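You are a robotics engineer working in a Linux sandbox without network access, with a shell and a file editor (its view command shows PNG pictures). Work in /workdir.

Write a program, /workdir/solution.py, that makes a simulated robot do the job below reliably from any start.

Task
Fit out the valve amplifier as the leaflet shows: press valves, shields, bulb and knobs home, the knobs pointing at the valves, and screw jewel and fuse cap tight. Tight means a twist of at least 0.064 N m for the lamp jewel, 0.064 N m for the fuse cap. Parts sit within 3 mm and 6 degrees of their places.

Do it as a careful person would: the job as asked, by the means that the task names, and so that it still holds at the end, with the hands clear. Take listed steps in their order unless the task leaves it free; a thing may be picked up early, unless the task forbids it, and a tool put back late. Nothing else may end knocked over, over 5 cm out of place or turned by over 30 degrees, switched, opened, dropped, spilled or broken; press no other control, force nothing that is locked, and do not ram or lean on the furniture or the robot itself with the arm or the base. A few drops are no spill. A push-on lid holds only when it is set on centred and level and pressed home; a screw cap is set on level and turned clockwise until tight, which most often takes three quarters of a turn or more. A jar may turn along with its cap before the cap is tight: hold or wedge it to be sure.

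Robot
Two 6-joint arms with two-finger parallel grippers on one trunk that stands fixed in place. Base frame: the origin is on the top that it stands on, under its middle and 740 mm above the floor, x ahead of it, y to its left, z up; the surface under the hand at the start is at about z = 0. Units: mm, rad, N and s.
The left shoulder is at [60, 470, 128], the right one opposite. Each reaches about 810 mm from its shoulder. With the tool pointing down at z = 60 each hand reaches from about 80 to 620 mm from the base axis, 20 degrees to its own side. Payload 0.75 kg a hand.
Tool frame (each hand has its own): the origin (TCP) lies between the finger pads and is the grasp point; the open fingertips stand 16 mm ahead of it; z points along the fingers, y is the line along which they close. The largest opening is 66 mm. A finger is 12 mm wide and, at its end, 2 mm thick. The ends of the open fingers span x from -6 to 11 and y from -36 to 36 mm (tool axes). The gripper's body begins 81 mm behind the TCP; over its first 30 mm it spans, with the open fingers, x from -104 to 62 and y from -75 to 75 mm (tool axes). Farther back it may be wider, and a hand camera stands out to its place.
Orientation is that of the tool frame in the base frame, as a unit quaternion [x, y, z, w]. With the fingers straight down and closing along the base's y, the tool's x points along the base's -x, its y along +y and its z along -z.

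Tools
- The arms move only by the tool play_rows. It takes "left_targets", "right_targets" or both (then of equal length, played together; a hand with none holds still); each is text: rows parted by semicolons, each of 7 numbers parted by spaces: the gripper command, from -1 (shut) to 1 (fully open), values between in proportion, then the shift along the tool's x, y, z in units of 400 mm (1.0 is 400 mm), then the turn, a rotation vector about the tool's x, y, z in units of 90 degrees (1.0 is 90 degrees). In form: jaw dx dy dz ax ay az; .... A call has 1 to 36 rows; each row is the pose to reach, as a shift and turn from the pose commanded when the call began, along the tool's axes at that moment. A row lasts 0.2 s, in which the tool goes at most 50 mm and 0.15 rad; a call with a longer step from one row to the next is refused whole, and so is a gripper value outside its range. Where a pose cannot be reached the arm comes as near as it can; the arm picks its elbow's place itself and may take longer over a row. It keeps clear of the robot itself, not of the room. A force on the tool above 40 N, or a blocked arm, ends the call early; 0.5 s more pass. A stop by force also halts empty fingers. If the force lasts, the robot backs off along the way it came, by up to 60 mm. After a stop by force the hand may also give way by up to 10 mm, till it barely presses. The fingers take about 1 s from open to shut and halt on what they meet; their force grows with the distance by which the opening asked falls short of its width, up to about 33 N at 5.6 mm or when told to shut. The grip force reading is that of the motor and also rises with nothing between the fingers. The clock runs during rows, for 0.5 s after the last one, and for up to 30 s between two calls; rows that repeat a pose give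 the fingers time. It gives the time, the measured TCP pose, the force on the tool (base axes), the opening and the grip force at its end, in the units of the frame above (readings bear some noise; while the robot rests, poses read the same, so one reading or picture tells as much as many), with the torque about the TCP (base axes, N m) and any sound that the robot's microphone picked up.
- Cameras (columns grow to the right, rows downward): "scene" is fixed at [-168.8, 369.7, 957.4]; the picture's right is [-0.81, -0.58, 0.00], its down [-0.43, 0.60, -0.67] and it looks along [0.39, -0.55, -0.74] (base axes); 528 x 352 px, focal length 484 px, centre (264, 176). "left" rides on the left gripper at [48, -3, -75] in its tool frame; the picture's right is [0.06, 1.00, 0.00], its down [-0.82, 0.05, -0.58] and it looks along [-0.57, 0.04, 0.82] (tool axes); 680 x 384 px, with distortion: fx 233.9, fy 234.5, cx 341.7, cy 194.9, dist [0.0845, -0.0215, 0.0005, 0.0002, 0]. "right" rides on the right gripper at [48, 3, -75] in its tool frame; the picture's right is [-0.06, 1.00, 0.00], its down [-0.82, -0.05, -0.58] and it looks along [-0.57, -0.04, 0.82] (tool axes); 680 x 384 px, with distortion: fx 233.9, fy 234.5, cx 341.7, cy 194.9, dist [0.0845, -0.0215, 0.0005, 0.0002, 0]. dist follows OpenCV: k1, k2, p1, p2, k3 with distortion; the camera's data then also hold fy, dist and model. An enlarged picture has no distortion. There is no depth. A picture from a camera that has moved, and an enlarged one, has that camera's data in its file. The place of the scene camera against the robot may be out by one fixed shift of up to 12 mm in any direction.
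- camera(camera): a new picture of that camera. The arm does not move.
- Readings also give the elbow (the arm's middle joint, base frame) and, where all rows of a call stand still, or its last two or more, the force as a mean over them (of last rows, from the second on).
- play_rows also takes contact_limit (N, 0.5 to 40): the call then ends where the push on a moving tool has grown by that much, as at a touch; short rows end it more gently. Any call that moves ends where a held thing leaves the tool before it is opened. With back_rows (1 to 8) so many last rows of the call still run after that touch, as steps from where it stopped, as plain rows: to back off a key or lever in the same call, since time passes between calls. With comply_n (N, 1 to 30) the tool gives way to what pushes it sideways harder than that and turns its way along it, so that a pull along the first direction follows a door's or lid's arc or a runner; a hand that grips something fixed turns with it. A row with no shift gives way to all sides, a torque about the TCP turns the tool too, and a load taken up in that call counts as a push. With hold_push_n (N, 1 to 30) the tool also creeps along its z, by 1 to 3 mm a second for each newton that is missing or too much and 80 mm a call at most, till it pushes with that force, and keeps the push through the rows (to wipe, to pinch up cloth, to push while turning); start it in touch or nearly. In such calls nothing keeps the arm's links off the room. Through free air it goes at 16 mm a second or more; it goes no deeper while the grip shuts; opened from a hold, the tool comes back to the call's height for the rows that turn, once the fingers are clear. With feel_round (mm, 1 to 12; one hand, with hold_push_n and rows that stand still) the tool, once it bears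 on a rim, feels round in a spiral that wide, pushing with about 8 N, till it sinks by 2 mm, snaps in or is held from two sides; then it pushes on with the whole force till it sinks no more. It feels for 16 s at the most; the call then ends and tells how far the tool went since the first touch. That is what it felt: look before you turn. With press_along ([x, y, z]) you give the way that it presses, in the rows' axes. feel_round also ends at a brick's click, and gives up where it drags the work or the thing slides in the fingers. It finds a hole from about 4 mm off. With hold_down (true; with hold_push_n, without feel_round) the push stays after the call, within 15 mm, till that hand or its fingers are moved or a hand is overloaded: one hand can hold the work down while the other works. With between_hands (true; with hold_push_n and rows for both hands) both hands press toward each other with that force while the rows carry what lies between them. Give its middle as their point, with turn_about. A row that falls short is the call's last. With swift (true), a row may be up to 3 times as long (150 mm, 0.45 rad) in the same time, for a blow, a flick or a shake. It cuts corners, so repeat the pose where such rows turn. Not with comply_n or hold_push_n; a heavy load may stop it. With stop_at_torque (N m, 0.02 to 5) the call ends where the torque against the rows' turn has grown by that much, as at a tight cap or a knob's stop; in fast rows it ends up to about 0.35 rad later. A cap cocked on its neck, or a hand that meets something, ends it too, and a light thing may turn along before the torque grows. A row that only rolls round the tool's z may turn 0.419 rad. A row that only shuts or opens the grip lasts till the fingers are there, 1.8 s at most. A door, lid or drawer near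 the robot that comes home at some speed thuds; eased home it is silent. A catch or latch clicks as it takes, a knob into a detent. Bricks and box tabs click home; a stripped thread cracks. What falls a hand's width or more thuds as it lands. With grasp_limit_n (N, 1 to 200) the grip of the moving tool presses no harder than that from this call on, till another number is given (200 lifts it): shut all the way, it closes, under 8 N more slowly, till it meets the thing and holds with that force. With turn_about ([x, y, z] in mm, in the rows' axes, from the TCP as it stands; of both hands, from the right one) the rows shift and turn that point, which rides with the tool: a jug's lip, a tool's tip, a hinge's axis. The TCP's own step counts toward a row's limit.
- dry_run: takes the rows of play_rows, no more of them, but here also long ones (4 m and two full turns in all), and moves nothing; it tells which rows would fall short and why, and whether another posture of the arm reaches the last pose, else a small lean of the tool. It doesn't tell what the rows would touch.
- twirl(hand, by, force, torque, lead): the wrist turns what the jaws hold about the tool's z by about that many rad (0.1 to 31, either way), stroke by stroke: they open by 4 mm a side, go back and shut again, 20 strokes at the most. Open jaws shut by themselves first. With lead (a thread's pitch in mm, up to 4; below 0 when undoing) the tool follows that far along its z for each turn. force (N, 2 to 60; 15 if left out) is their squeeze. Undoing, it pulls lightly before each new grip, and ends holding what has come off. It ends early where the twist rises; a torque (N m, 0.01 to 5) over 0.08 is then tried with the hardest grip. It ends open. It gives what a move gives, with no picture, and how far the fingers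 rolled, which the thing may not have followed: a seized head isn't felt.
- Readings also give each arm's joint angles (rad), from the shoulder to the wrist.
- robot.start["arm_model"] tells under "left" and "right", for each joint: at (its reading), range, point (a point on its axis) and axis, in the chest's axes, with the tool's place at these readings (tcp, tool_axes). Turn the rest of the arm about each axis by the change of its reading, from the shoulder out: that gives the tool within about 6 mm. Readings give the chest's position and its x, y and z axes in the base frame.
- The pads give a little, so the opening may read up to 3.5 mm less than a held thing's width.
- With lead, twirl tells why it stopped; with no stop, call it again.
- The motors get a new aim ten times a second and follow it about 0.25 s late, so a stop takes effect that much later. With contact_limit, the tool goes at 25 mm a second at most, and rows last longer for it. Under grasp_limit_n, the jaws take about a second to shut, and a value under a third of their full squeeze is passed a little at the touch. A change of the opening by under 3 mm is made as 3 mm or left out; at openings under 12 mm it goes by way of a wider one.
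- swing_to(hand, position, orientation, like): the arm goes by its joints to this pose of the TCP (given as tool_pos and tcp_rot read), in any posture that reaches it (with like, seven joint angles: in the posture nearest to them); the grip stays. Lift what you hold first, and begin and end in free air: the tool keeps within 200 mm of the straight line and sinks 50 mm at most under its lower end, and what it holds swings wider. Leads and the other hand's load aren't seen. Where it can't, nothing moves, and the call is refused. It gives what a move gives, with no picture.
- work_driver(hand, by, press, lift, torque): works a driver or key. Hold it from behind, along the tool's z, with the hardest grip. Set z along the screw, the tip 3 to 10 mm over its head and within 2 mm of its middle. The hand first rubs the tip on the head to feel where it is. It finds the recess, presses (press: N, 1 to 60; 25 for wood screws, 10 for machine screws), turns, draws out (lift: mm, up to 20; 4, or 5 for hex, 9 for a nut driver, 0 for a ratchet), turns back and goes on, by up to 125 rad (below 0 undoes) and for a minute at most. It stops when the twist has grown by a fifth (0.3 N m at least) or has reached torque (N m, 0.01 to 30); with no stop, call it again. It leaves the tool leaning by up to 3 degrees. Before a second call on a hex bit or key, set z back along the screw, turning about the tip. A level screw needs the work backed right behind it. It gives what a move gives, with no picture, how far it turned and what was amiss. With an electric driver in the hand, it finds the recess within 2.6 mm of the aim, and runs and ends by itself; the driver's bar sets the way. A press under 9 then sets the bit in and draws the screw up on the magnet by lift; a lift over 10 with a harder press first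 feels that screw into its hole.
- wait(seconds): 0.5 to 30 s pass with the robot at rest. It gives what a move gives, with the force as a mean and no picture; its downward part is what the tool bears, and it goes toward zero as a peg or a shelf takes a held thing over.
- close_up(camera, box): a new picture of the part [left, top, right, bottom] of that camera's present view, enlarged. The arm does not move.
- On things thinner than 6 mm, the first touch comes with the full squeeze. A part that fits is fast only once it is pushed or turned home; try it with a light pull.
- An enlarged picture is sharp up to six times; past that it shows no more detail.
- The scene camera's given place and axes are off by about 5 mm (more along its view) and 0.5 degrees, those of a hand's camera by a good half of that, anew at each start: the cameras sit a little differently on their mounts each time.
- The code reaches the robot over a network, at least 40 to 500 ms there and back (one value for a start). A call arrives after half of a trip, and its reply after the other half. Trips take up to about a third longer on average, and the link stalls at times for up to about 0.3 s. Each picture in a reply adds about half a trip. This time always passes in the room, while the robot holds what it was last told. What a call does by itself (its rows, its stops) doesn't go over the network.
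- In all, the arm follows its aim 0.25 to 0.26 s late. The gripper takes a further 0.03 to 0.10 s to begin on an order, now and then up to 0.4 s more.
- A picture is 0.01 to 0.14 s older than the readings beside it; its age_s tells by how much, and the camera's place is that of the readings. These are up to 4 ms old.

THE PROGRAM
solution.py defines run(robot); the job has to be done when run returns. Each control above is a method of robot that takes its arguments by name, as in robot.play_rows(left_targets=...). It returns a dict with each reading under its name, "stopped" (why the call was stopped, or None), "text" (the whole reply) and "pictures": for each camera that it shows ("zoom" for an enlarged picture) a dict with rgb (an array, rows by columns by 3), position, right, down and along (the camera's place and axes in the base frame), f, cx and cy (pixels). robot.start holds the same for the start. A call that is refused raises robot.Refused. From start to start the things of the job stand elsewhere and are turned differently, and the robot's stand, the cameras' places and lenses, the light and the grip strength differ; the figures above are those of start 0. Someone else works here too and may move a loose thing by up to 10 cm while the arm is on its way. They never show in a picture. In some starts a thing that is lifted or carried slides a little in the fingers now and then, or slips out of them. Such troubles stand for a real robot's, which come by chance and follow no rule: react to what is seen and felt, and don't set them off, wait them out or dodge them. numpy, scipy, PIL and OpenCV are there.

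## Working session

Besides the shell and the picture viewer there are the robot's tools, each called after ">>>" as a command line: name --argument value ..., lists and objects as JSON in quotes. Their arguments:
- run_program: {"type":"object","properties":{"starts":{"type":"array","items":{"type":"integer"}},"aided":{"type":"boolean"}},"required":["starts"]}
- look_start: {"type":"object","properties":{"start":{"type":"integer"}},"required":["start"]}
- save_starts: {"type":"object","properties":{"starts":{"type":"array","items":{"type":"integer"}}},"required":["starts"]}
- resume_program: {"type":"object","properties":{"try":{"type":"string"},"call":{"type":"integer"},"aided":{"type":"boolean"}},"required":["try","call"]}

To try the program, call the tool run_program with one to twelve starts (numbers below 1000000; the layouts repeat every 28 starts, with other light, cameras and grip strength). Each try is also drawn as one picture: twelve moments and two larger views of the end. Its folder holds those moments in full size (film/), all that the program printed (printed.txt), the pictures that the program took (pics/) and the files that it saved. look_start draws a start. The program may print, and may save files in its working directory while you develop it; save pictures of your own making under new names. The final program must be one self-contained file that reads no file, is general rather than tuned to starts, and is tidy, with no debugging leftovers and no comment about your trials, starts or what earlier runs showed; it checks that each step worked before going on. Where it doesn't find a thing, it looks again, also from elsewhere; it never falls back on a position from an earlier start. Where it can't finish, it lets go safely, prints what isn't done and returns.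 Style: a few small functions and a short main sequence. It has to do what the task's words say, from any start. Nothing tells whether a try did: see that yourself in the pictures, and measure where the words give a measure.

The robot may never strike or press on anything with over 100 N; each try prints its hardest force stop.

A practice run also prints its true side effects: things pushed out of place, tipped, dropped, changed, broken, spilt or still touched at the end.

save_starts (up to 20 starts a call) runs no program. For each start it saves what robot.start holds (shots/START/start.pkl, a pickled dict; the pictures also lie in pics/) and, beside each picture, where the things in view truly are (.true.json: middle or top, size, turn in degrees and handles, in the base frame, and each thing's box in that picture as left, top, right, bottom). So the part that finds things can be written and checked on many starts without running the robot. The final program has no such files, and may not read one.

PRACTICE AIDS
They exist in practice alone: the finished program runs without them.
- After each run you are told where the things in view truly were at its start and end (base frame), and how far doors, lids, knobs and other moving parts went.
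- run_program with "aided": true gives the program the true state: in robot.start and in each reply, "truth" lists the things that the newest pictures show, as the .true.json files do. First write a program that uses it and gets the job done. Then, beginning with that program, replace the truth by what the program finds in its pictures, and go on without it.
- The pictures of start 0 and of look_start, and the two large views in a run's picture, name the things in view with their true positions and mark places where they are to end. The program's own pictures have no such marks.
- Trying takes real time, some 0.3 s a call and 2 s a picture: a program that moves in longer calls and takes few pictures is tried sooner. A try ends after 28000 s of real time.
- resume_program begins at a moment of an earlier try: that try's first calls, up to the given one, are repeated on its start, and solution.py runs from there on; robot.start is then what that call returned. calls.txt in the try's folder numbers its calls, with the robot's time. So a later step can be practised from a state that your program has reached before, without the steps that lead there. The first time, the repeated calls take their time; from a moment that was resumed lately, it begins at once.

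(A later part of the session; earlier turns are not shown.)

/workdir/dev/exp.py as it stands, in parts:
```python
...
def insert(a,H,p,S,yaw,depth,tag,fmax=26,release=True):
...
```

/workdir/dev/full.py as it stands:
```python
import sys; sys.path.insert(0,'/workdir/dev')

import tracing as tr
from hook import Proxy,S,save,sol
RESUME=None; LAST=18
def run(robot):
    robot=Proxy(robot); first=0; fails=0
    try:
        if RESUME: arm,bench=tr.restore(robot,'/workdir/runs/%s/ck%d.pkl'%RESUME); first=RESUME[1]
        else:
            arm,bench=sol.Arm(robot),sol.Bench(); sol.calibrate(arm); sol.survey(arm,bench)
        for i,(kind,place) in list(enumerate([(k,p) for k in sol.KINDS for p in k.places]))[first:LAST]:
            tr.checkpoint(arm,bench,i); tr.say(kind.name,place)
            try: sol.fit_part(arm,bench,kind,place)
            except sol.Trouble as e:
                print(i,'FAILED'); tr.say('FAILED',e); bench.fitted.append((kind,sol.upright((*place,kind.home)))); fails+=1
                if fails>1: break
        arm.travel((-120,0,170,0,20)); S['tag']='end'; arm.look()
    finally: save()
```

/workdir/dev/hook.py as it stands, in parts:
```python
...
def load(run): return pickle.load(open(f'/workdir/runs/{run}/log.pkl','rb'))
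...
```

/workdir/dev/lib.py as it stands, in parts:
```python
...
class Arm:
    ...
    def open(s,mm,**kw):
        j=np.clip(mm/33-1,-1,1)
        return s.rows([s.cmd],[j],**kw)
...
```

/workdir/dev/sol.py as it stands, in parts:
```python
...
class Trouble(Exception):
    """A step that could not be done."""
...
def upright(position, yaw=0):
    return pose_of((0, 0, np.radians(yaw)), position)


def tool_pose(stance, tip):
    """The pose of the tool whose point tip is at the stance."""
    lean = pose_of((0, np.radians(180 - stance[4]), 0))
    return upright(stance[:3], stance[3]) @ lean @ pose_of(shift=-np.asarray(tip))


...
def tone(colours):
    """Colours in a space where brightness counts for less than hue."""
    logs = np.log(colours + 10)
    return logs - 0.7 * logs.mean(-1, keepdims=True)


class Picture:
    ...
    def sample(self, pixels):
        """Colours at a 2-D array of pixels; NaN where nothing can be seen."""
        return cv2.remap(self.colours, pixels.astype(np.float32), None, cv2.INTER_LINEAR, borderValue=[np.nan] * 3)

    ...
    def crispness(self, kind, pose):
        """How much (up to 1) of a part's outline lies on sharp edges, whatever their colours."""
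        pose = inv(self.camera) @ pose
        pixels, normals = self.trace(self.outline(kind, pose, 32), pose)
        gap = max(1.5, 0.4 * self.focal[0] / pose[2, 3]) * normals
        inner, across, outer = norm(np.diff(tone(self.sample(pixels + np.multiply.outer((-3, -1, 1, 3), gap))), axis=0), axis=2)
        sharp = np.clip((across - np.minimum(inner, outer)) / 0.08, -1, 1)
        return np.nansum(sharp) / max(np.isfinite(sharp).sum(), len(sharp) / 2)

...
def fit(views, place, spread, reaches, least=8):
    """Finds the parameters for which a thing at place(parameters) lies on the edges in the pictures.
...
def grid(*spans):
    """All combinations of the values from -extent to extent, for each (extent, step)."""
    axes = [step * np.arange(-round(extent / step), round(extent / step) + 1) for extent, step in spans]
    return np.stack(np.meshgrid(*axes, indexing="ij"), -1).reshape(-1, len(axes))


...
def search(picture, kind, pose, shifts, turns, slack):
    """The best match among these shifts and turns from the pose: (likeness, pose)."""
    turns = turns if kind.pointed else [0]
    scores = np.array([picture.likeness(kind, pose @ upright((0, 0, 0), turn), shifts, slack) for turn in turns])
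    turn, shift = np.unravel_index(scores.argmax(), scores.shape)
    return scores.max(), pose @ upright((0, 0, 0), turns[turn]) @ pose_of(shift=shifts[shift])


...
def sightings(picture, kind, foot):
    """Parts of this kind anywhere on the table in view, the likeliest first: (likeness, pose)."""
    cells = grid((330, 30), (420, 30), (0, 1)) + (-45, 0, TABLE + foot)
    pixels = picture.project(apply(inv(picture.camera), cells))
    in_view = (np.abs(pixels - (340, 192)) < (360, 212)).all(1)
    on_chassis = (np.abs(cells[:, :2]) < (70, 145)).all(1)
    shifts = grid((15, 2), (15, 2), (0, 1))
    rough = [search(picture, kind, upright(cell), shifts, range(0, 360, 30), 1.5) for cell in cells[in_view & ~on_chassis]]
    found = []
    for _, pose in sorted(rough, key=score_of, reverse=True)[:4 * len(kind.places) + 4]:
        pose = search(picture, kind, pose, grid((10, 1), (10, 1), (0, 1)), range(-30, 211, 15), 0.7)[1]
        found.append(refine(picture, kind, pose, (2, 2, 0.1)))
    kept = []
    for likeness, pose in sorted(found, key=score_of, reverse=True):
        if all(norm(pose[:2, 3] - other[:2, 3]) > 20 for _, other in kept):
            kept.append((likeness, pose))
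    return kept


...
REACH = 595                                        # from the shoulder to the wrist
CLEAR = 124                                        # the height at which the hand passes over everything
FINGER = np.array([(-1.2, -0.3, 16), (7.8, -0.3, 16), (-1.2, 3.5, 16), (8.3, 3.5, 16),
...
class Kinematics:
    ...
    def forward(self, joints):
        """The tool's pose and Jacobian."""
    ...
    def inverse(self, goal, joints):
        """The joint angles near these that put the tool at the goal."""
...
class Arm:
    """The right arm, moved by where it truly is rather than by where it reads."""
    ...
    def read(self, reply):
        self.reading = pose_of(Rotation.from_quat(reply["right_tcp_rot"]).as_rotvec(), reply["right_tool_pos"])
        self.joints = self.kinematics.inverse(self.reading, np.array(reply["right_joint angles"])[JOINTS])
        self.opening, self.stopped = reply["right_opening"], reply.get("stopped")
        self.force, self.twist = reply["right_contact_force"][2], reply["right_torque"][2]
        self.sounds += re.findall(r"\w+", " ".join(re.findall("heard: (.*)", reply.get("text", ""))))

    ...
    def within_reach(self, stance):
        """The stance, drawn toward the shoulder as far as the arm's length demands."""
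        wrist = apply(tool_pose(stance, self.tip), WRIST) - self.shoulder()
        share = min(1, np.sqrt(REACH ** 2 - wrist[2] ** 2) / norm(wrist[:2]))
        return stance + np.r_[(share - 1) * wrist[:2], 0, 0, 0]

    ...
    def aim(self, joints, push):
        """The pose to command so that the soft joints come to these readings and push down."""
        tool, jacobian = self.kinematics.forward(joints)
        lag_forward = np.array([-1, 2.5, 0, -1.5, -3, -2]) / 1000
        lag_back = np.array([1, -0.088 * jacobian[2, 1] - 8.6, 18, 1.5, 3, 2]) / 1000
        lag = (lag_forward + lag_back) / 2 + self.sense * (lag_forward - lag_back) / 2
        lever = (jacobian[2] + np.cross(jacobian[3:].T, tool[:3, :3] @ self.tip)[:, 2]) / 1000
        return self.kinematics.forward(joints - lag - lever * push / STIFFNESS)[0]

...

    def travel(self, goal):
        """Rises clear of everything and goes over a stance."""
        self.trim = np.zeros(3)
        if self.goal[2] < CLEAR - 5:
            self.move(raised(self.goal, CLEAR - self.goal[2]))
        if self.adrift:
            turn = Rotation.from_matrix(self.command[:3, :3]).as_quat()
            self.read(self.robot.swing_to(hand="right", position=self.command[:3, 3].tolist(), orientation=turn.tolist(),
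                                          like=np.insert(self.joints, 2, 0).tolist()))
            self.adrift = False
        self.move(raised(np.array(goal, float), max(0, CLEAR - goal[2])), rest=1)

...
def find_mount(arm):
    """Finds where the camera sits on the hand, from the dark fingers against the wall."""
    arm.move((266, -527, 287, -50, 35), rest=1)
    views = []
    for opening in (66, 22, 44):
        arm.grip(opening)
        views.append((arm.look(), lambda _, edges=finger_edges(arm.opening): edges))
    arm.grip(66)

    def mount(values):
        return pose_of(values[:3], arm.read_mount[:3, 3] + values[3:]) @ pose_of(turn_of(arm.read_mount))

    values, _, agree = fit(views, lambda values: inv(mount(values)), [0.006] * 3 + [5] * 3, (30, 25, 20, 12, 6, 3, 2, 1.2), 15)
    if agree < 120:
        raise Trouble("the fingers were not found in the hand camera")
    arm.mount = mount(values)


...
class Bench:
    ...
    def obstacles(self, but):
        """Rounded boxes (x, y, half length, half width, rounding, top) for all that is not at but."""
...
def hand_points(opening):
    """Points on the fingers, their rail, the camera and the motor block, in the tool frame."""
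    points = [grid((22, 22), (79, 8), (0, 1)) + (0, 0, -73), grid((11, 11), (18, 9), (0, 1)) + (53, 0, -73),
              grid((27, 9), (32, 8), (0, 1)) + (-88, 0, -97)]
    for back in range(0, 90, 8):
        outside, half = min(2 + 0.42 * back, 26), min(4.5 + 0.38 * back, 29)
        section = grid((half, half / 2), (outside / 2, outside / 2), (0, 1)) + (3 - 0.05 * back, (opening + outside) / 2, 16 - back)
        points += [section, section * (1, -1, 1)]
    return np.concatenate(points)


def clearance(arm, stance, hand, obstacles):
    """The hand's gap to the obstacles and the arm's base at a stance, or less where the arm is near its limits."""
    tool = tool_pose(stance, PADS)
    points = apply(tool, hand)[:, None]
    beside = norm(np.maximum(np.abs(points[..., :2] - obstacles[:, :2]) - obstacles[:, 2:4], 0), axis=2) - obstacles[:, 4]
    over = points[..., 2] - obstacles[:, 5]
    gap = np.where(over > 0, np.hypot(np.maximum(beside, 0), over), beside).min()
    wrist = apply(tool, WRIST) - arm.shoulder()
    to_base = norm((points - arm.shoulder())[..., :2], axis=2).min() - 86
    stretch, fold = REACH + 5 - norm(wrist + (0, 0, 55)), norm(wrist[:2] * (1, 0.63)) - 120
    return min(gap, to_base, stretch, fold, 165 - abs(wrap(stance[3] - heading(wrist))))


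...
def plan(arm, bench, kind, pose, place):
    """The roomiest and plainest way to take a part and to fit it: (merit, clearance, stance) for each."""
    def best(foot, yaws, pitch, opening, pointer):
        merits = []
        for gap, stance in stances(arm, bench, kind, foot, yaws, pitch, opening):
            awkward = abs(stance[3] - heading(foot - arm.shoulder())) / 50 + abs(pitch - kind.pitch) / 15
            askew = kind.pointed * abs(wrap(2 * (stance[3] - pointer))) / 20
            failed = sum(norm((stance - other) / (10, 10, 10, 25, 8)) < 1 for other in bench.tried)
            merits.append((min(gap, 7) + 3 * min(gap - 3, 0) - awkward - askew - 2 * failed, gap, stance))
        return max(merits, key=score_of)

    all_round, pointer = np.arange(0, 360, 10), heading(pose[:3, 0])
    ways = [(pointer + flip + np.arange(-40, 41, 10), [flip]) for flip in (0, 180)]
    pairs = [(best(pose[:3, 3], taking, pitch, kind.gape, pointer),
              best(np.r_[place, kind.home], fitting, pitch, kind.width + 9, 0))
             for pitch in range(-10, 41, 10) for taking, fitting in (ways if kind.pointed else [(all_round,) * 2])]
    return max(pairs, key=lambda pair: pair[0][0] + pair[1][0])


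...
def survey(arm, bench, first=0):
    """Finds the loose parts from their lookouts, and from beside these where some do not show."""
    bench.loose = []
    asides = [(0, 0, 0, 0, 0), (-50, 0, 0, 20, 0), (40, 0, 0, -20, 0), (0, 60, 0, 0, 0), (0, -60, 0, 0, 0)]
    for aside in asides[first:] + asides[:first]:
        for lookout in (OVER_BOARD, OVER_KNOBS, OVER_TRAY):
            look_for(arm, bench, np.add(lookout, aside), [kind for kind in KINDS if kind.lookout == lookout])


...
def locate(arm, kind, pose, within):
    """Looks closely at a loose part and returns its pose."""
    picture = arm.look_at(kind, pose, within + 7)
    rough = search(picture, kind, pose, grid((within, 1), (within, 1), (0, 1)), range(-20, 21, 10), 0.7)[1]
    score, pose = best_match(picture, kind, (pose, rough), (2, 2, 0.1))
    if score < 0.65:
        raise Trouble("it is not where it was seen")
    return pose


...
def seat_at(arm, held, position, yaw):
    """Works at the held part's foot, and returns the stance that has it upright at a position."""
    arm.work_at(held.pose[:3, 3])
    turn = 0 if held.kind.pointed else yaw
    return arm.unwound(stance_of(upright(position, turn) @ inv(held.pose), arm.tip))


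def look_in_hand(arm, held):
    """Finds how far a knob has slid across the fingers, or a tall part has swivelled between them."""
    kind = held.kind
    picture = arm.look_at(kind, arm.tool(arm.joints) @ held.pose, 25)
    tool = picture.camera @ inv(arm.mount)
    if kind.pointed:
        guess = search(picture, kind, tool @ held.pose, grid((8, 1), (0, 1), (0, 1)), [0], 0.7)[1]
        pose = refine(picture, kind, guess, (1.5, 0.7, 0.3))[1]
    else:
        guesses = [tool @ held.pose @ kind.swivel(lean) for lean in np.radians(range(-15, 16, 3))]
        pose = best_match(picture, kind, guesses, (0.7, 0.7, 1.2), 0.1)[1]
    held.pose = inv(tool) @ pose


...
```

```bash
cd /workdir && python - <<'E'
p='src/h_fit.py'; s=open(p).read()
s=s.replace('''        look_in_hand(arm, held)
    return seat_at(arm, held, (*place, kind.home), held.yaw)
''','''        look_in_hand(arm, held)
    seat = seat_at(arm, held, (*place, kind.home), held.yaw)
    if abs(seat[4] - held.grasp[4]) > 12 or seat[4] > MOST_PITCH + 5:
        raise Trouble("it has swivelled in the fingers")
    return seat
''')
open(p,'w').write(s)
p='src/d_arm.py'; s=open(p).read()
s=s.replace('''CLEAR = 124  ''','''MOST_PITCH = 40                                    # a greater lean straightens the wrist
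CLEAR = 124  ''')
s=s.replace('''        """The pose to command so that the soft joints come to these readings and push down."""
        tool, jacobian = self.kinematics.forward(joints)
''','''        """The pose to command so that the soft joints come to these readings and push down.

        Friction and weight leave each joint off its aim by some thousandths of a radian, by the way it turned last.
        """
        tool, jacobian = self.kinematics.forward(joints)
''')
open(p,'w').write(s)
p='src/f_plan.py'; s=open(p).read()
s=s.replace('range(-10, 41, 10) for taking','range(-10, MOST_PITCH + 1, 10) for taking')
open(p,'w').write(s)
p='src/g_take.py'; s=open(p).read()
s=s.replace('score < 0.65','score < 0.5')
s=s.replace('''    asides = [(0, 0, 0, 0, 0), (-50, 0, 0, 20, 0), (40, 0, 0, -20, 0), (0, 60, 0, 0, 0), (0, -60, 0, 0, 0)]
''','''    asides = [(0, 0, 0, 0, 0), (-50, 0, 0, 20, 0), (40, 0, 0, -20, 0), (0, 60, 0, 0, 0), (0, -60, 0, 0, 0),
              (-110, 0, 0, 30, 0)]
''')
open(p,'w').write(s)
E
python dev/build.py; awk 'length>120{print FILENAME": "FNR": "length}' dev/sol.py; cat > dev/t_as.py <<'E'
from hook import *
from numpy.linalg import norm
st=pickle.load(open('/workdir/shots/0/start.pkl','rb'))
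class R: start=st
arm=sol.Arm(R); arm.chassis=sol.upright((378,-210,51.5))
for L in (sol.OVER_BOARD,sol.OVER_KNOBS,sol.OVER_TRAY):
  for a in [(0, 0, 0, 0, 0), (-50, 0, 0, 20, 0), (40, 0, 0, -20, 0), (0, 60, 0, 0, 0), (0, -60, 0, 0, 0),(-110, 0, 0, 30, 0)]:
    s=np.add(L,a).astype(float); j=np.array([0.7,0,1.6,0,1.3,0])
    for f in np.linspace(0,1,8): 
        g=np.array([-100,0,200,40,0])*(1-f)+f*s; j=arm.kinematics.inverse(arm.chassis@sol.tool_pose(arm.within_reach(g),sol.PADS),j)
    cam=sol.tool_pose(s,sol.PADS)@arm.mount; C=[]
    for u,v in ((170,0),(510,0),(510,192),(170,192)):
        d=cam[:3,:3]@np.array([(u-341)/245,(v-195)/245,1]); C.append((cam[:3,3]+d*(sol.TABLE-cam[2,3])/d[2])[:2]+(378,-210))
    print(s,j,np.round(C).astype(int).tolist())
E
python dev/t_as.py
```

```text
1104 lines
dev/sol.py: 295: 128
dev/sol.py: 377: 123
dev/sol.py: 573: 121
dev/sol.py: 636: 127
dev/sol.py: 734: 132
dev/sol.py: 743: 122
dev/sol.py: 775: 127
[   5. -135.  250.  -90.   18.] [ 0.53  0.08  1.21 -0.3   1.99  1.99] [[180, -358], [596, -385], [791, -791], [-50, -722]]
[ -45. -135.  250.  -70.   18.] [ 0.63 -0.13  1.46 -0.32  1.88  1.77] [[147, -427], [546, -310], [869, -625], [55, -847]]
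[  45. -135.  250. -110.   18.] [ 0.45  0.3   0.91 -0.26  2.15  2.25] [[228, -288], [609, -455], [654, -904], [-113, -551]]
[  5. -75. 250. -90.  18.] [ 0.65  0.22  1.03 -0.28  2.07  2.11] [[180, -298], [596, -325], [791, -731], [-50, -662]]
[   5. -195.  250.  -90.   18.] [ 0.38 -0.01  1.33 -0.31  1.93  1.85] [[180, -418], [596, -445], [791, -851], [-50, -782]]
[-105. -135.  250.  -60.   18.] [ 0.78 -0.31  1.64 -0.32  1.88  1.74] [[104, -458], [477, -273], [849, -527], [86, -888]]
[-205.   -5.  240.    0.    5.] [ 1.21 -0.26  1.6  -0.08  1.77  1.19] [[118, -415], [143, -8], [450, 106], [406, -566]]
[-255.   -5.  240.   20.    5.] [ 1.38 -0.32  1.65 -0.08  1.76  1.01] [[140, -422], [24, -31], [273, 181], [462, -465]]
[-165.   -5.  240.  -20.    5.] [ 1.08 -0.19  1.53 -0.09  1.79  1.41] [[93, -384], [256, -11], [583, -8], [312, -624]]
[-205.   55.  240.    0.    5.] [ 1.27 -0.07  1.4  -0.08  1.78  1.25] [[118, -355], [143, 52], [450, 166], [406, -506]]
[-205.  -65.  240.    0.    5.] [ 1.11 -0.43  1.74 -0.08  1.79  1.09] [[118, -475], [143, -68], [450, 46], [406, -626]]
[-315.   -5.  240.   30.    5.] [ 1.61 -0.34  1.67 -0.08  1.77  1.07] [[115, -416], [-66, -51], [142, 201], [440, -403]]
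[-70. 105. 210.  90.  25.] [ 0.84  0.05  1.42  0.29  1.35 -0.75] [[490, -68], [115, -43], [-122, 405], [752, 318]]
[-120.  105.  210.  110.   25.] [ 0.89  0.02  1.46  0.37  1.44 -1.03] [[416, -8], [55, -113], [-320, 227], [531, 445]]
[-30. 105. 210.  70.  25.] [ 0.83  0.09  1.37  0.17  1.28 -0.41] [[532, -133], [188, 19], [118, 521], [910, 141]]
[-70. 165. 210.  90.  25.] [ 0.94  0.22  1.2   0.26  1.37 -0.64] [[490, -8], [115, 17], [-122, 465], [752, 378]]
[-70.  45. 210.  90.  25.] [ 0.72 -0.09  1.59  0.33  1.36 -0.87] [[490, -128], [115, -103], [-122, 345], [752, 258]]
[-180.  105.  210.  120.   25.] [ 1.01 -0.06  1.55  0.38  1.44 -1.09] [[337, 18], [0, -148], [-429, 121], [371, 484]]
```

```bash
cd /workdir && python - <<'E'
def sub(p,a,b):
    s=open(p).read(); assert a in s,a; open(p,'w').write(s.replace(a,b))
sub('src/c_vision.py','''        inner, across, outer = norm(np.diff(tone(self.sample(pixels + np.multiply.outer((-3, -1, 1, 3), gap))), axis=0), axis=2)
''','''        tones = tone(self.sample(pixels + np.multiply.outer((-3, -1, 1, 3), gap)))
        inner, across, outer = norm(np.diff(tones, axis=0), axis=2)
''')
sub('src/c_vision.py','''    shifts = grid((15, 2), (15, 2), (0, 1))
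    rough = [search(picture, kind, upright(cell), shifts, range(0, 360, 30), 1.5) for cell in cells[in_view & ~on_chassis]]
''','''    cells, shifts = cells[in_view & ~on_chassis], grid((15, 2), (15, 2), (0, 1))
    rough = [search(picture, kind, upright(cell), shifts, range(0, 360, 30), 1.5) for cell in cells]
''')
sub('src/d_arm.py','''            turn = Rotation.from_matrix(self.command[:3, :3]).as_quat()
            self.read(self.robot.swing_to(hand="right", position=self.command[:3, 3].tolist(), orientation=turn.tolist(),
                                          like=np.insert(self.joints, 2, 0).tolist()))
            self.adrift = False
''','''            self.anchor()
''')
sub('src/d_arm.py','''    def travel(self, goal):''','''    def anchor(self):
        """Makes the robot's commanded pose known again, by naming it outright."""
        position, turn = self.command[:3, 3].tolist(), Rotation.from_matrix(self.command[:3, :3]).as_quat().tolist()
        posture = np.insert(self.joints, 2, 0).tolist()
        self.read(self.robot.swing_to(hand="right", position=position, orientation=turn, like=posture))
        self.adrift = False

    def travel(self, goal):''')
sub('src/e_cal.py','''    values, _, agree = fit(views, lambda values: inv(mount(values)), [0.006] * 3 + [5] * 3, (30, 25, 20, 12, 6, 3, 2, 1.2), 15)
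''','''    spread, reaches = [0.006] * 3 + [5] * 3, (30, 25, 20, 12, 6, 3, 2, 1.2)
    values, _, agree = fit(views, lambda values: inv(mount(values)), spread, reaches, 15)
''')
sub('src/f_plan.py','''        section = grid((half, half / 2), (outside / 2, outside / 2), (0, 1)) + (3 - 0.05 * back, (opening + outside) / 2, 16 - back)
''','''        middle = (3 - 0.05 * back, (opening + outside) / 2, 16 - back)
        section = grid((half, half / 2), (outside / 2, outside / 2), (0, 1)) + middle
''')
sub('src/f_plan.py','''    beside = norm(np.maximum(np.abs(points[..., :2] - obstacles[:, :2]) - obstacles[:, 2:4], 0), axis=2) - obstacles[:, 4]
    over = points[..., 2] - obstacles[:, 5]
''','''    outside = np.maximum(np.abs(points[..., :2] - obstacles[:, :2]) - obstacles[:, 2:4], 0)
    beside, over = norm(outside, axis=2) - obstacles[:, 4], points[..., 2] - obstacles[:, 5]
''')
sub('src/f_plan.py','''    ways = [(pointer + flip + np.arange(-40, 41, 10), [flip]) for flip in (0, 180)]
''','''    along_pointer = [(pointer + flip + np.arange(-40, 41, 10), [flip]) for flip in (0, 180)]
    ways = along_pointer if kind.pointed else [(all_round, all_round)]
''')
sub('src/f_plan.py','''for taking, fitting in (ways if kind.pointed else [(all_round,) * 2])]''','''for taking, fitting in ways]''')
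E
python dev/build.py; awk 'length>120{print FILENAME": "FNR": "length}' dev/sol.py; python -m pyflakes dev/sol.py 2>&1 | head; cp dev/full.py solution.py
```

```text
1112 lines
python3.13: No module named pyflakes
```

>>> run_program --starts '[2019,2050,2079,2109,2140,2169,2198,2228,2257,2286,2315,2333]' --aided true

```text
start 2019: the program ran to its end; ended at 1303 s after 793 calls; force stops 0; side effects: none; picture: runs/036_start2019/film.png
truly, at the start (base frame, mm): glass fuse middle [355.0, -412.0, 24.0], turned -72.0 degrees; small valve middle [265.0, 6.0, 43.0], turned -85.0 degrees; valve shield middle [266.0, -497.0, 40.0], turned -72.0 degrees; small valve middle [349.0, 14.0, 43.0], turned -85.0 degrees; valve shield middle [343.0, -472.0, 40.0], turned -72.0 degrees; small valve middle [434.0, 22.0, 43.0], turned -85.0 degrees; valve shield middle [419.0, -448.0, 40.0], turned -72.0 degrees; power valve middle [260.0, 60.0, 49.0], turned -85.0 degrees; power valve middle [344.0, 68.0, 49.0], turned -85.0 degrees; rectifier valve middle [429.0, 75.0, 57.0], turned -85.0 degrees; lamp jewel middle [298.0, -430.0, 20.0], turned -72.0 degrees; fuse cap middle [412.0, -394.0, 17.0], turned -72.0 degrees; pointer knob middle [280.0, -183.0, 8.0], turned -57.0 degrees; pointer knob middle [214.0, -159.0, 8.0], turned -103.0 degrees; pointer knob middle [193.0, -200.0, 8.0], turned -87.0 degrees; pointer knob middle [284.0, -235.0, 8.0], turned -34.0 degrees
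truly, at the end (base frame, mm): valve shield middle [378.0, -130.0, 83.0], turned -5.0 degrees; valve shield middle [378.0, -84.0, 83.0], turned -22.0 degrees; valve shield middle [378.0, -176.0, 83.0], turned -40.0 degrees; power valve middle [378.0, -228.0, 94.0], turned -115.0 degrees; power valve middle [377.0, -281.0, 95.0], turned -104.0 degrees; rectifier valve middle [376.0, -335.0, 103.0], turned -115.0 degrees; lamp jewel middle [322.0, -301.0, 73.0], turned -49.0 degrees; fuse cap middle [322.0, -343.0, 77.0], turned -99.0 degrees; pointer knob middle [325.0, -214.0, 61.0], turned -89.0 degrees; pointer knob middle [325.0, -126.0, 61.0], turned -91.0 degrees; pointer knob middle [325.0, -82.0, 61.0], turned -90.0 degrees; pointer knob middle [325.0, -258.0, 61.0], turned -91.0 degrees; pointer knob middle [325.0, -170.0, 61.0], turned -90.0 degrees; ukulele leaflet middle [617.0, 440.0, 133.0], turned -90.0 degrees; brace rest middle [198.0, 448.0, 4.0], turned -90.0 degrees; spares board middle [335.0, -447.0, 10.0], turned -72.0 degrees

start 2050: the program ran to its end; ended at 1164 s after 784 calls; force stops 0; side effects: none; picture: runs/036_start2050/film.png
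truly, at the start (base frame, mm): glass fuse middle [350.0, -400.0, 24.0], turned -87.0 degrees; small valve middle [286.0, -11.0, 43.0], turned -94.0 degrees; valve shield middle [243.0, -459.0, 40.0], turned -87.0 degrees; small valve middle [371.0, -16.0, 43.0], turned -94.0 degrees; valve shield middle [322.0, -455.0, 40.0], turned -87.0 degrees; small valve middle [456.0, -22.0, 43.0], turned -94.0 degrees; valve shield middle [402.0, -451.0, 40.0], turned -87.0 degrees; power valve middle [290.0, 43.0, 49.0], turned -94.0 degrees; power valve middle [374.0, 38.0, 49.0], turned -94.0 degrees; rectifier valve middle [459.0, 32.0, 57.0], turned -94.0 degrees; pilot bulb middle [230.0, -406.0, 21.0], turned -87.0 degrees; lamp jewel middle [290.0, -403.0, 20.0], turned -87.0 degrees; fuse cap middle [410.0, -397.0, 17.0], turned -87.0 degrees; pointer knob middle [230.0, -95.0, 8.0], turned -59.0 degrees; pointer knob middle [205.0, -155.0, 8.0], turned -112.0 degrees; pointer knob middle [282.0, -269.0, 8.0], turned -100.0 degrees
truly, at the end (base frame, mm): valve shield middle [378.0, -176.0, 83.0], turned -39.0 degrees; small valve middle [378.0, -130.0, 82.0], turned -117.0 degrees; valve shield middle [378.0, -130.0, 83.0], turned -39.0 degrees; small valve middle [378.0, -176.0, 82.0], turned -104.0 degrees; valve shield middle [378.0, -84.0, 83.0], turned -40.0 degrees; power valve middle [378.0, -228.0, 94.0], turned -124.0 degrees; power valve middle [378.0, -280.0, 95.0], turned -113.0 degrees; rectifier valve middle [377.0, -335.0, 102.0], turned -114.0 degrees; lamp jewel middle [322.0, -301.0, 73.0], turned -62.0 degrees; fuse cap middle [322.0, -343.0, 77.0], turned -92.0 degrees; pointer knob middle [325.0, -126.0, 61.0], turned -90.0 degrees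; pointer knob middle [325.0, -170.0, 61.0], turned -90.0 degrees; pointer knob middle [325.0, -258.0, 61.0], turned -90.0 degrees; pointer knob middle [325.0, -82.0, 61.0], turned -90.0 degrees; pointer knob middle [325.0, -214.0, 61.0], turned -90.0 degrees; spares board middle [321.0, -428.0, 10.0], turned -87.0 degrees

start 2079: the program ran to its end; ended at 1288 s after 764 calls; force stops 0; side effects: none; picture: runs/036_start2079/film.png
truly, at the start (base frame, mm): glass fuse middle [495.0, -413.0, 24.0], turned -79.0 degrees; small valve middle [251.0, 0.0, 43.0], turned -86.0 degrees; valve shield middle [397.0, -487.0, 40.0], turned -79.0 degrees; small valve middle [335.0, 6.0, 43.0], turned -86.0 degrees; valve shield middle [476.0, -472.0, 40.0], turned -79.0 degrees; small valve middle [420.0, 11.0, 43.0], turned -86.0 degrees; valve shield middle [555.0, -457.0, 40.0], turned -79.0 degrees; power valve middle [247.0, 54.0, 49.0], turned -86.0 degrees; power valve middle [332.0, 60.0, 49.0], turned -86.0 degrees; rectifier valve middle [417.0, 65.0, 57.0], turned -86.0 degrees; pilot bulb middle [377.0, -435.0, 21.0], turned -79.0 degrees; lamp jewel middle [436.0, -424.0, 20.0], turned -79.0 degrees; fuse cap middle [554.0, -402.0, 17.0], turned -79.0 degrees; pointer knob middle [200.0, -68.0, 8.0], turned -42.0 degrees; pointer knob middle [284.0, -163.0, 8.0], turned -131.0 degrees; pointer knob middle [211.0, -193.0, 8.0], turned -83.0 degrees
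truly, at the end (base frame, mm): valve shield middle [378.0, -176.0, 83.0], turned -42.0 degrees; small valve middle [378.0, -130.0, 82.0], turned -117.0 degrees; valve shield middle [378.0, -84.0, 83.0], turned -38.0 degrees; small valve middle [378.0, -176.0, 82.0], turned -106.0 degrees; valve shield middle [378.0, -130.0, 83.0], turned -33.0 degrees; power valve middle [378.0, -228.0, 94.0], turned -115.0 degrees; power valve middle [378.0, -280.0, 94.0], turned -96.0 degrees; rectifier valve middle [378.0, -334.0, 102.0], turned -116.0 degrees; lamp jewel middle [322.0, -301.0, 73.0], turned -61.0 degrees; fuse cap middle [322.0, -343.0, 77.0], turned -59.0 degrees; pointer knob middle [325.0, -82.0, 61.0], turned -90.0 degrees; pointer knob middle [325.0, -258.0, 61.0], turned -89.0 degrees; pointer knob middle [325.0, -126.0, 61.0], turned -90.0 degrees; pointer knob middle [325.0, -214.0, 61.0], turned -90.0 degrees; pointer knob middle [325.0, -170.0, 61.0], turned -90.0 degrees; valve block middle [335.0, 34.0, 10.0], turned -86.0 degrees
10 jewel: it is not where it was seen;

start 2109: the program ran to its end; ended at 1146 s after 785 calls; force stops 0; side effects: none; picture: runs/036_start2109/film.png
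truly, at the start (base frame, mm): glass fuse middle [320.0, -409.0, 24.0], turned -100.0 degrees; small valve middle [218.0, 7.0, 43.0], turned -101.0 degrees; valve shield middle [203.0, -442.0, 40.0], turned -100.0 degrees; small valve middle [302.0, -9.0, 43.0], turned -101.0 degrees; valve shield middle [281.0, -456.0, 40.0], turned -100.0 degrees; small valve middle [385.0, -25.0, 43.0], turned -101.0 degrees; valve shield middle [360.0, -471.0, 40.0], turned -100.0 degrees; power valve middle [229.0, 60.0, 49.0], turned -101.0 degrees; power valve middle [312.0, 44.0, 49.0], turned -101.0 degrees; rectifier valve middle [396.0, 28.0, 57.0], turned -101.0 degrees; pilot bulb middle [202.0, -387.0, 21.0], turned -100.0 degrees; lamp jewel middle [261.0, -398.0, 20.0], turned -100.0 degrees; fuse cap middle [380.0, -420.0, 17.0], turned -100.0 degrees; pointer knob middle [162.0, -117.0, 8.0], turned -43.0 degrees; pointer knob middle [255.0, -155.0, 8.0], turned -138.0 degrees; pointer knob middle [196.0, -209.0, 8.0], turned -82.0 degrees
truly, at the end (base frame, mm): small valve middle [378.0, -130.0, 82.0], turned -111.0 degrees; valve shield middle [378.0, -176.0, 83.0], turned -52.0 degrees; valve shield middle [378.0, -130.0, 83.0], turned -39.0 degrees; valve shield middle [378.0, -84.0, 83.0], turned -40.0 degrees; power valve middle [379.0, -228.0, 95.0], turned -131.0 degrees; power valve middle [378.0, -280.0, 94.0], turned -110.0 degrees; rectifier valve middle [378.0, -334.0, 102.0], turned -131.0 degrees; lamp jewel middle [322.0, -301.0, 73.0], turned -89.0 degrees; fuse cap middle [322.0, -343.0, 77.0], turned -90.0 degrees; pointer knob middle [325.0, -82.0, 61.0], turned -90.0 degrees; pointer knob middle [325.0, -258.0, 61.0], turned -91.0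 degrees; pointer knob middle [325.0, -170.0, 61.0], turned -90.0 degrees; pointer knob middle [325.0, -126.0, 61.0], turned -89.0 degrees; pointer knob middle [325.0, -214.0, 61.0], turned -90.0 degrees; ukulele leaflet middle [617.0, 440.0, 133.0], turned -90.0 degrees; spares board middle [288.0, -430.0, 10.0], turned -101.0 degrees

start 2140: the program ran to its end; ended at 1212 s after 819 calls; force stops 0; side effects: none; picture: runs/036_start2140/film.png
truly, at the start (base frame, mm): glass fuse middle [374.0, -435.0, 24.0], turned -96.0 degrees; small valve middle [210.0, 18.0, 43.0], turned -89.0 degrees; valve shield middle [259.0, -477.0, 40.0], turned -96.0 degrees; small valve middle [295.0, 20.0, 43.0], turned -89.0 degrees; valve shield middle [338.0, -485.0, 40.0], turned -96.0 degrees; small valve middle [380.0, 23.0, 43.0], turned -89.0 degrees; valve shield middle [418.0, -493.0, 40.0], turned -96.0 degrees; power valve middle [208.0, 72.0, 49.0], turned -89.0 degrees; power valve middle [293.0, 74.0, 49.0], turned -89.0 degrees; rectifier valve middle [378.0, 77.0, 57.0], turned -89.0 degrees; pilot bulb middle [255.0, -422.0, 21.0], turned -96.0 degrees; lamp jewel middle [314.0, -428.0, 20.0], turned -96.0 degrees; fuse cap middle [434.0, -441.0, 17.0], turned -96.0 degrees; pointer knob middle [161.0, -194.0, 8.0], turned -96.0 degrees; pointer knob middle [287.0, -166.0, 8.0], turned -141.0 degrees; pointer knob middle [206.0, -127.0, 8.0], turned -109.0 degrees
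truly, at the end (base frame, mm): small valve middle [378.0, -129.0, 82.0], turned -109.0 degrees; valve shield middle [378.0, -84.0, 83.0], turned -41.0 degrees; small valve middle [378.0, -83.0, 82.0], turned -119.0 degrees; valve shield middle [378.0, -130.0, 83.0], turned -42.0 degrees; small valve middle [379.0, -176.0, 82.0], turned -99.0 degrees; valve shield middle [378.0, -176.0, 83.0], turned -42.0 degrees; power valve middle [378.0, -228.0, 94.0], turned -118.0 degrees; power valve middle [378.0, -280.0, 94.0], turned -119.0 degrees; rectifier valve middle [378.0, -334.0, 102.0], turned -119.0 degrees; lamp jewel middle [322.0, -301.0, 73.0], turned -74.0 degrees; fuse cap middle [322.0, -343.0, 77.0], turned -64.0 degrees; pointer knob middle [325.0, -126.0, 61.0], turned -90.0 degrees; pointer knob middle [325.0, -258.0, 61.0], turned -90.0 degrees; pointer knob middle [325.0, -170.0, 61.0], turned -90.0 degrees; pointer knob middle [325.0, -214.0, 61.0], turned -91.0 degrees; pointer knob middle [325.0, -82.0, 61.0], turned -90.0 degrees
17 knob: it is not rightly between the fingers;

start 2169: the program ran to its end; ended at 1533 s after 980 calls; force stops 0; side effects: none; picture: runs/036_start2169/film.png
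truly, at the start (base frame, mm): glass fuse middle [329.0, -455.0, 24.0], turned -88.0 degrees; small valve middle [261.0, 19.0, 43.0], turned -100.0 degrees; valve shield middle [221.0, -513.0, 40.0], turned -88.0 degrees; small valve middle [345.0, 4.0, 43.0], turned -100.0 degrees; valve shield middle [301.0, -510.0, 40.0], turned -88.0 degrees; small valve middle [429.0, -11.0, 43.0], turned -100.0 degrees; valve shield middle [381.0, -507.0, 40.0], turned -88.0 degrees; power valve middle [271.0, 72.0, 49.0], turned -100.0 degrees; power valve middle [355.0, 57.0, 49.0], turned -100.0 degrees; rectifier valve middle [438.0, 42.0, 57.0], turned -100.0 degrees; lamp jewel middle [269.0, -457.0, 20.0], turned -88.0 degrees; fuse cap middle [389.0, -453.0, 17.0], turned -88.0 degrees; pointer knob middle [279.0, -206.0, 8.0], turned -33.0 degrees; pointer knob middle [239.0, -134.0, 8.0], turned -143.0 degrees; pointer knob middle [220.0, -208.0, 8.0], turned -52.0 degrees; pointer knob middle [185.0, -264.0, 8.0], turned -1.0 degrees
truly, at the end (base frame, mm): small valve middle [378.0, -84.0, 82.0], turned -120.0 degrees; valve shield middle [378.0, -176.0, 83.0], turned -40.0 degrees; small valve middle [378.0, -130.0, 82.0], turned -110.0 degrees; valve shield middle [378.0, -84.0, 83.0], turned -41.0 degrees; valve shield middle [378.0, -130.0, 83.0], turned -40.0 degrees; power valve middle [378.0, -228.0, 94.0], turned -130.0 degrees; power valve middle [378.0, -280.0, 94.0], turned -120.0 degrees; rectifier valve middle [414.0, 28.0, 37.0], turned -56.0 degrees; lamp jewel middle [322.0, -301.0, 73.0], turned -56.0 degrees; fuse cap middle [322.0, -343.0, 77.0], turned -55.0 degrees; pointer knob middle [325.0, -258.0, 61.0], turned -90.0 degrees;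 pointer knob middle [325.0, -214.0, 61.0], turned -90.0 degrees; pointer knob middle [325.0, -82.0, 61.0], turned -90.0 degrees; pointer knob middle [325.0, -126.0, 61.0], turned -90.0 degrees; pointer knob middle [325.0, -170.0, 61.0], turned -90.0 degrees; ukulele leaflet middle [617.0, 440.0, 133.0], turned -90.0 degrees
8 rectifier: it has swivelled in the fingers; 8 rectifier: it was not found; 8 rectifier: it was not found; 8 rectifier: it was not found; 8 rectifier: it was not found; 8 FAILED
13 knob: it is not where it was seen;

start 2198: the program ran to its end; ended at 1121 s after 781 calls; force stops 0; side effects: none; picture: runs/036_start2198/film.png
truly, at the start (base frame, mm): glass fuse middle [364.0, -438.0, 24.0], turned -80.0 degrees; small valve middle [253.0, -19.0, 43.0], turned -81.0 degrees; valve shield middle [265.0, -510.0, 40.0], turned -80.0 degrees; small valve middle [337.0, -6.0, 43.0], turned -81.0 degrees; valve shield middle [344.0, -497.0, 40.0], turned -80.0 degrees; small valve middle [421.0, 8.0, 43.0], turned -81.0 degrees; valve shield middle [423.0, -483.0, 40.0], turned -80.0 degrees; power valve middle [245.0, 34.0, 49.0], turned -81.0 degrees; power valve middle [329.0, 48.0, 49.0], turned -81.0 degrees; rectifier valve middle [412.0, 61.0, 57.0], turned -81.0 degrees; lamp jewel middle [305.0, -449.0, 20.0], turned -80.0 degrees; fuse cap middle [423.0, -428.0, 17.0], turned -80.0 degrees; pointer knob middle [188.0, -87.0, 8.0], turned -73.0 degrees; pointer knob middle [287.0, -207.0, 8.0], turned -142.0 degrees; pointer knob middle [202.0, -218.0, 8.0], turned -78.0 degrees; pointer knob middle [249.0, -272.0, 8.0], turned -59.0 degrees
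truly, at the end (base frame, mm): valve shield middle [378.0, -84.0, 83.0], turned -19.0 degrees; valve shield middle [378.0, -176.0, 83.0], turned -19.0 degrees; valve shield middle [378.0, -130.0, 83.0], turned -38.0 degrees; power valve middle [378.0, -228.0, 94.0], turned -111.0 degrees; power valve middle [378.0, -280.0, 94.0], turned -91.0 degrees; rectifier valve middle [378.0, -334.0, 102.0], turned -111.0 degrees; lamp jewel middle [322.0, -301.0, 73.0], turned -48.0 degrees; fuse cap middle [322.0, -343.0, 77.0], turned -65.0 degrees; pointer knob middle [325.0, -126.0, 61.0], turned -90.0 degrees; pointer knob middle [325.0, -258.0, 61.0], turned -88.0 degrees; pointer knob middle [325.0, -82.0, 61.0], turned -90.0 degrees; pointer knob middle [325.0, -214.0, 61.0], turned -90.0 degrees; pointer knob middle [325.0, -170.0, 61.0], turned -90.0 degrees; ukulele leaflet middle [617.0, 440.0, 133.0], turned -90.0 degrees; brace rest middle [198.0, 447.0, 4.0], turned -90.0 degrees; valve block middle [333.0, 22.0, 10.0], turned -81.0 degrees

start 2228: the program ran to its end; ended at 1372 s after 781 calls; force stops 0; side effects: none; picture: runs/036_start2228/film.png
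truly, at the start (base frame, mm): glass fuse middle [314.0, -424.0, 24.0], turned -92.0 degrees; small valve middle [151.0, -27.0, 43.0], turned -88.0 degrees; valve shield middle [203.0, -475.0, 40.0], turned -92.0 degrees; small valve middle [236.0, -25.0, 43.0], turned -88.0 degrees; valve shield middle [283.0, -478.0, 40.0], turned -92.0 degrees; small valve middle [321.0, -22.0, 43.0], turned -88.0 degrees; valve shield middle [363.0, -480.0, 40.0], turned -92.0 degrees; power valve middle [149.0, 27.0, 49.0], turned -88.0 degrees; power valve middle [234.0, 29.0, 49.0], turned -88.0 degrees; rectifier valve middle [319.0, 32.0, 57.0], turned -88.0 degrees; lamp jewel middle [254.0, -423.0, 20.0], turned -92.0 degrees; fuse cap middle [374.0, -426.0, 17.0], turned -92.0 degrees; pointer knob middle [234.0, -86.0, 8.0], turned -63.0 degrees; pointer knob middle [258.0, -145.0, 8.0], turned -134.0 degrees; pointer knob middle [235.0, -192.0, 8.0], turned -83.0 degrees; pointer knob middle [169.0, -217.0, 8.0], turned -11.0 degrees
truly, at the end (base frame, mm): valve shield middle [378.0, -176.0, 83.0], turned -31.0 degrees; valve shield middle [378.0, -84.0, 83.0], turned -40.0 degrees; valve shield middle [378.0, -130.0, 83.0], turned -40.0 degrees; power valve middle [378.0, -228.0, 94.0], turned -128.0 degrees; power valve middle [378.0, -280.0, 94.0], turned -98.0 degrees; rectifier valve middle [378.0, -334.0, 102.0], turned -109.0 degrees; lamp jewel middle [322.0, -301.0, 73.0], turned -69.0 degrees; fuse cap middle [322.0, -343.0, 77.0], turned -78.0 degrees; pointer knob middle [325.0, -126.0, 61.0], turned -90.0 degrees; pointer knob middle [325.0, -258.0, 61.0], turned -90.0 degrees; pointer knob middle [325.0, -170.0, 61.0], turned -91.0 degrees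; pointer knob middle [325.0, -82.0, 61.0], turned -91.0 degrees; pointer knob middle [325.0, -214.0, 61.0], turned -89.0 degrees; valve block middle [235.0, 4.0, 10.0], turned -89.0 degrees; brace rest middle [198.0, 448.0, 4.0], turned -90.0 degrees; spares board middle [286.0, -450.0, 10.0], turned -92.0 degrees

start 2257: the program ran to its end; ended at 1210 s after 765 calls; force stops 0; side effects: none; picture: runs/036_start2257/film.png
truly, at the start (base frame, mm): glass fuse middle [377.0, -426.0, 24.0], turned -82.0 degrees; small valve middle [291.0, 15.0, 43.0], turned -90.0 degrees; valve shield middle [275.0, -495.0, 40.0], turned -82.0 degrees; small valve middle [376.0, 15.0, 43.0], turned -90.0 degrees; valve shield middle [355.0, -484.0, 40.0], turned -82.0 degrees; small valve middle [461.0, 16.0, 43.0], turned -90.0 degrees; valve shield middle [434.0, -472.0, 40.0], turned -82.0 degrees; power valve middle [291.0, 69.0, 49.0], turned -90.0 degrees; power valve middle [376.0, 69.0, 49.0], turned -90.0 degrees; rectifier valve middle [461.0, 70.0, 57.0], turned -90.0 degrees; pilot bulb middle [258.0, -443.0, 21.0], turned -82.0 degrees; lamp jewel middle [317.0, -434.0, 20.0], turned -82.0 degrees; fuse cap middle [436.0, -417.0, 17.0], turned -82.0 degrees; pointer knob middle [216.0, -48.0, 8.0], turned -75.0 degrees; pointer knob middle [239.0, -128.0, 8.0], turned -103.0 degrees; pointer knob middle [249.0, -208.0, 8.0], turned -83.0 degrees
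truly, at the end (base frame, mm): valve shield middle [378.0, -176.0, 83.0], turned -22.0 degrees; small valve middle [378.0, -130.0, 82.0], turned -100.0 degrees; valve shield middle [378.0, -130.0, 83.0], turned -38.0 degrees; small valve middle [378.0, -176.0, 82.0], turned -100.0 degrees; valve shield middle [378.0, -84.0, 83.0], turned -39.0 degrees; power valve middle [378.0, -228.0, 94.0], turned -120.0 degrees; power valve middle [377.0, -281.0, 95.0], turned -110.0 degrees; rectifier valve middle [378.0, -334.0, 102.0], turned -120.0 degrees; lamp jewel middle [322.0, -301.0, 73.0], turned -62.0 degrees; fuse cap middle [322.0, -343.0, 77.0], turned -40.0 degrees; pointer knob middle [325.0, -126.0, 61.0], turned -90.0 degrees; pointer knob middle [325.0, -170.0, 61.0], turned -90.0 degrees; pointer knob middle [325.0, -214.0, 61.0], turned -90.0 degrees; pointer knob middle [325.0, -82.0, 61.0], turned -90.0 degrees; pointer knob middle [325.0, -258.0, 61.0], turned -90.0 degrees; spares board middle [353.0, -456.0, 10.0], turned -82.0 degrees

start 2286: the program ran to its end; ended at 1130 s after 806 calls; force stops 0; side effects: none; picture: runs/036_start2286/film.png
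truly, at the start (base frame, mm): glass fuse middle [359.0, -441.0, 24.0], turned -57.0 degrees; small valve middle [263.0, 7.0, 43.0], turned -89.0 degrees; valve shield middle [297.0, -547.0, 40.0], turned -57.0 degrees; small valve middle [348.0, 8.0, 43.0], turned -89.0 degrees; valve shield middle [364.0, -503.0, 40.0], turned -57.0 degrees; small valve middle [433.0, 9.0, 43.0], turned -89.0 degrees; valve shield middle [430.0, -459.0, 40.0], turned -57.0 degrees; power valve middle [262.0, 61.0, 49.0], turned -89.0 degrees; power valve middle [347.0, 62.0, 49.0], turned -89.0 degrees; rectifier valve middle [432.0, 63.0, 57.0], turned -89.0 degrees; pilot bulb middle [259.0, -507.0, 21.0], turned -57.0 degrees; lamp jewel middle [309.0, -474.0, 20.0], turned -57.0 degrees; fuse cap middle [409.0, -408.0, 17.0], turned -57.0 degrees; pointer knob middle [150.0, -205.0, 8.0], turned -87.0 degrees; pointer knob middle [282.0, -230.0, 8.0], turned -106.0 degrees; pointer knob middle [214.0, -129.0, 8.0], turned -51.0 degrees
truly, at the end (base frame, mm): small valve middle [378.0, -84.0, 82.0], turned -120.0 degrees; valve shield middle [378.0, -130.0, 83.0], turned 13.0 degrees; small valve middle [379.0, -130.0, 82.0], turned -110.0 degrees; valve shield middle [378.0, -176.0, 83.0], turned -1.0 degrees; small valve middle [379.0, -176.0, 82.0], turned -99.0 degrees; valve shield middle [378.0, -84.0, 83.0], turned -3.0 degrees; power valve middle [378.0, -228.0, 94.0], turned -119.0 degrees; power valve middle [378.0, -280.0, 94.0], turned -109.0 degrees; rectifier valve middle [377.0, -335.0, 102.0], turned -120.0 degrees; lamp jewel middle [322.0, -301.0, 73.0], turned -26.0 degrees; fuse cap middle [322.0, -343.0, 77.0], turned -64.0 degrees; pointer knob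 middle [325.0, -170.0, 61.0], turned -90.0 degrees; pointer knob middle [325.0, -258.0, 61.0], turned -88.0 degrees; pointer knob middle [325.0, -82.0, 61.0], turned -91.0 degrees; pointer knob middle [325.0, -126.0, 61.0], turned -90.0 degrees; pointer knob middle [325.0, -214.0, 61.0], turned -91.0 degrees

start 2315: the program ran to its end; ended at 1265 s after 801 calls; force stops 0; side effects: none; picture: runs/036_start2315/film.png
truly, at the start (base frame, mm): glass fuse middle [335.0, -434.0, 24.0], turned -106.0 degrees; small valve middle [243.0, 9.0, 43.0], turned -87.0 degrees; valve shield middle [214.0, -456.0, 40.0], turned -106.0 degrees; small valve middle [328.0, 13.0, 43.0], turned -87.0 degrees; valve shield middle [292.0, -478.0, 40.0], turned -106.0 degrees; small valve middle [413.0, 18.0, 43.0], turned -87.0 degrees; valve shield middle [369.0, -499.0, 40.0], turned -106.0 degrees; power valve middle [240.0, 63.0, 49.0], turned -87.0 degrees; power valve middle [325.0, 67.0, 49.0], turned -87.0 degrees; rectifier valve middle [410.0, 71.0, 57.0], turned -87.0 degrees; lamp jewel middle [277.0, -418.0, 20.0], turned -106.0 degrees; fuse cap middle [393.0, -450.0, 17.0], turned -106.0 degrees; pointer knob middle [280.0, -172.0, 8.0], turned -97.0 degrees; pointer knob middle [193.0, -162.0, 8.0], turned -142.0 degrees; pointer knob middle [276.0, -276.0, 8.0], turned -70.0 degrees; pointer knob middle [180.0, -216.0, 8.0], turned -73.0 degrees
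truly, at the end (base frame, mm): valve shield middle [378.0, -130.0, 83.0], turned -68.0 degrees; valve shield middle [378.0, -84.0, 83.0], turned -55.0 degrees; valve shield middle [378.0, -176.0, 83.0], turned -43.0 degrees; power valve middle [378.0, -228.0, 94.0], turned -117.0 degrees; power valve middle [378.0, -280.0, 94.0], turned -108.0 degrees; rectifier valve middle [378.0, -334.0, 102.0], turned -118.0 degrees; lamp jewel middle [322.0, -301.0, 73.0], turned -82.0 degrees; fuse cap middle [322.0, -343.0, 77.0], turned -74.0 degrees; pointer knob middle [325.0, -258.0, 61.0], turned -88.0 degrees; pointer knob middle [325.0, -170.0, 61.0], turned -89.0 degrees; pointer knob middle [325.0, -214.0, 61.0], turned -90.0 degrees; pointer knob middle [325.0, -82.0, 61.0], turned -91.0 degrees; pointer knob middle [325.0, -126.0, 61.0], turned -90.0 degrees; ukulele leaflet middle [617.0, 440.0, 133.0], turned -90.0 degrees; spares board middle [300.0, -452.0, 10.0], turned -106.0 degrees; valve block middle [327.0, 42.0, 10.0], turned -87.0 degrees

start 2333: the program ran to its end; ended at 1173 s after 781 calls; force stops 0; side effects: none; picture: runs/036_start2333/film.png
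truly, at the start (base frame, mm): glass fuse middle [320.0, -409.0, 24.0], turned -100.0 degrees; small valve middle [218.0, 7.0, 43.0], turned -101.0 degrees; valve shield middle [202.0, -442.0, 40.0], turned -100.0 degrees; small valve middle [302.0, -9.0, 43.0], turned -101.0 degrees; valve shield middle [281.0, -457.0, 40.0], turned -100.0 degrees; small valve middle [385.0, -25.0, 43.0], turned -101.0 degrees; valve shield middle [360.0, -471.0, 40.0], turned -100.0 degrees; power valve middle [229.0, 60.0, 49.0], turned -101.0 degrees; power valve middle [312.0, 44.0, 49.0], turned -101.0 degrees; rectifier valve middle [396.0, 28.0, 57.0], turned -101.0 degrees; lamp jewel middle [261.0, -398.0, 20.0], turned -100.0 degrees; fuse cap middle [379.0, -420.0, 17.0], turned -100.0 degrees; pointer knob middle [162.0, -117.0, 8.0], turned -43.0 degrees; pointer knob middle [255.0, -155.0, 8.0], turned -138.0 degrees; pointer knob middle [196.0, -209.0, 8.0], turned -82.0 degrees; pointer knob middle [244.0, -254.0, 8.0], turned 0.0 degrees
truly, at the end (base frame, mm): valve shield middle [378.0, -176.0, 83.0], turned -53.0 degrees; small valve middle [378.0, -130.0, 82.0], turned -111.0 degrees; valve shield middle [378.0, -130.0, 83.0], turned -39.0 degrees; valve shield middle [378.0, -84.0, 83.0], turned -40.0 degrees; power valve middle [379.0, -228.0, 94.0], turned -131.0 degrees; power valve middle [378.0, -280.0, 94.0], turned -111.0 degrees; rectifier valve middle [378.0, -334.0, 102.0], turned -131.0 degrees; lamp jewel middle [322.0, -301.0, 73.0], turned -87.0 degrees; fuse cap middle [322.0, -343.0, 77.0], turned -90.0 degrees; pointer knob middle [325.0, -82.0, 61.0], turned -90.0 degrees; pointer knob middle [325.0, -258.0, 61.0], turned -90.0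 degrees; pointer knob middle [325.0, -170.0, 61.0], turned -91.0 degrees; pointer knob middle [325.0, -126.0, 61.0], turned -90.0 degrees; pointer knob middle [325.0, -214.0, 61.0], turned -90.0 degrees; spares board middle [286.0, -430.0, 10.0], turned -100.0 degrees; valve block middle [307.0, 19.0, 10.0], turned -101.0 degrees
9 bulb: the hand does not get down to it;
```

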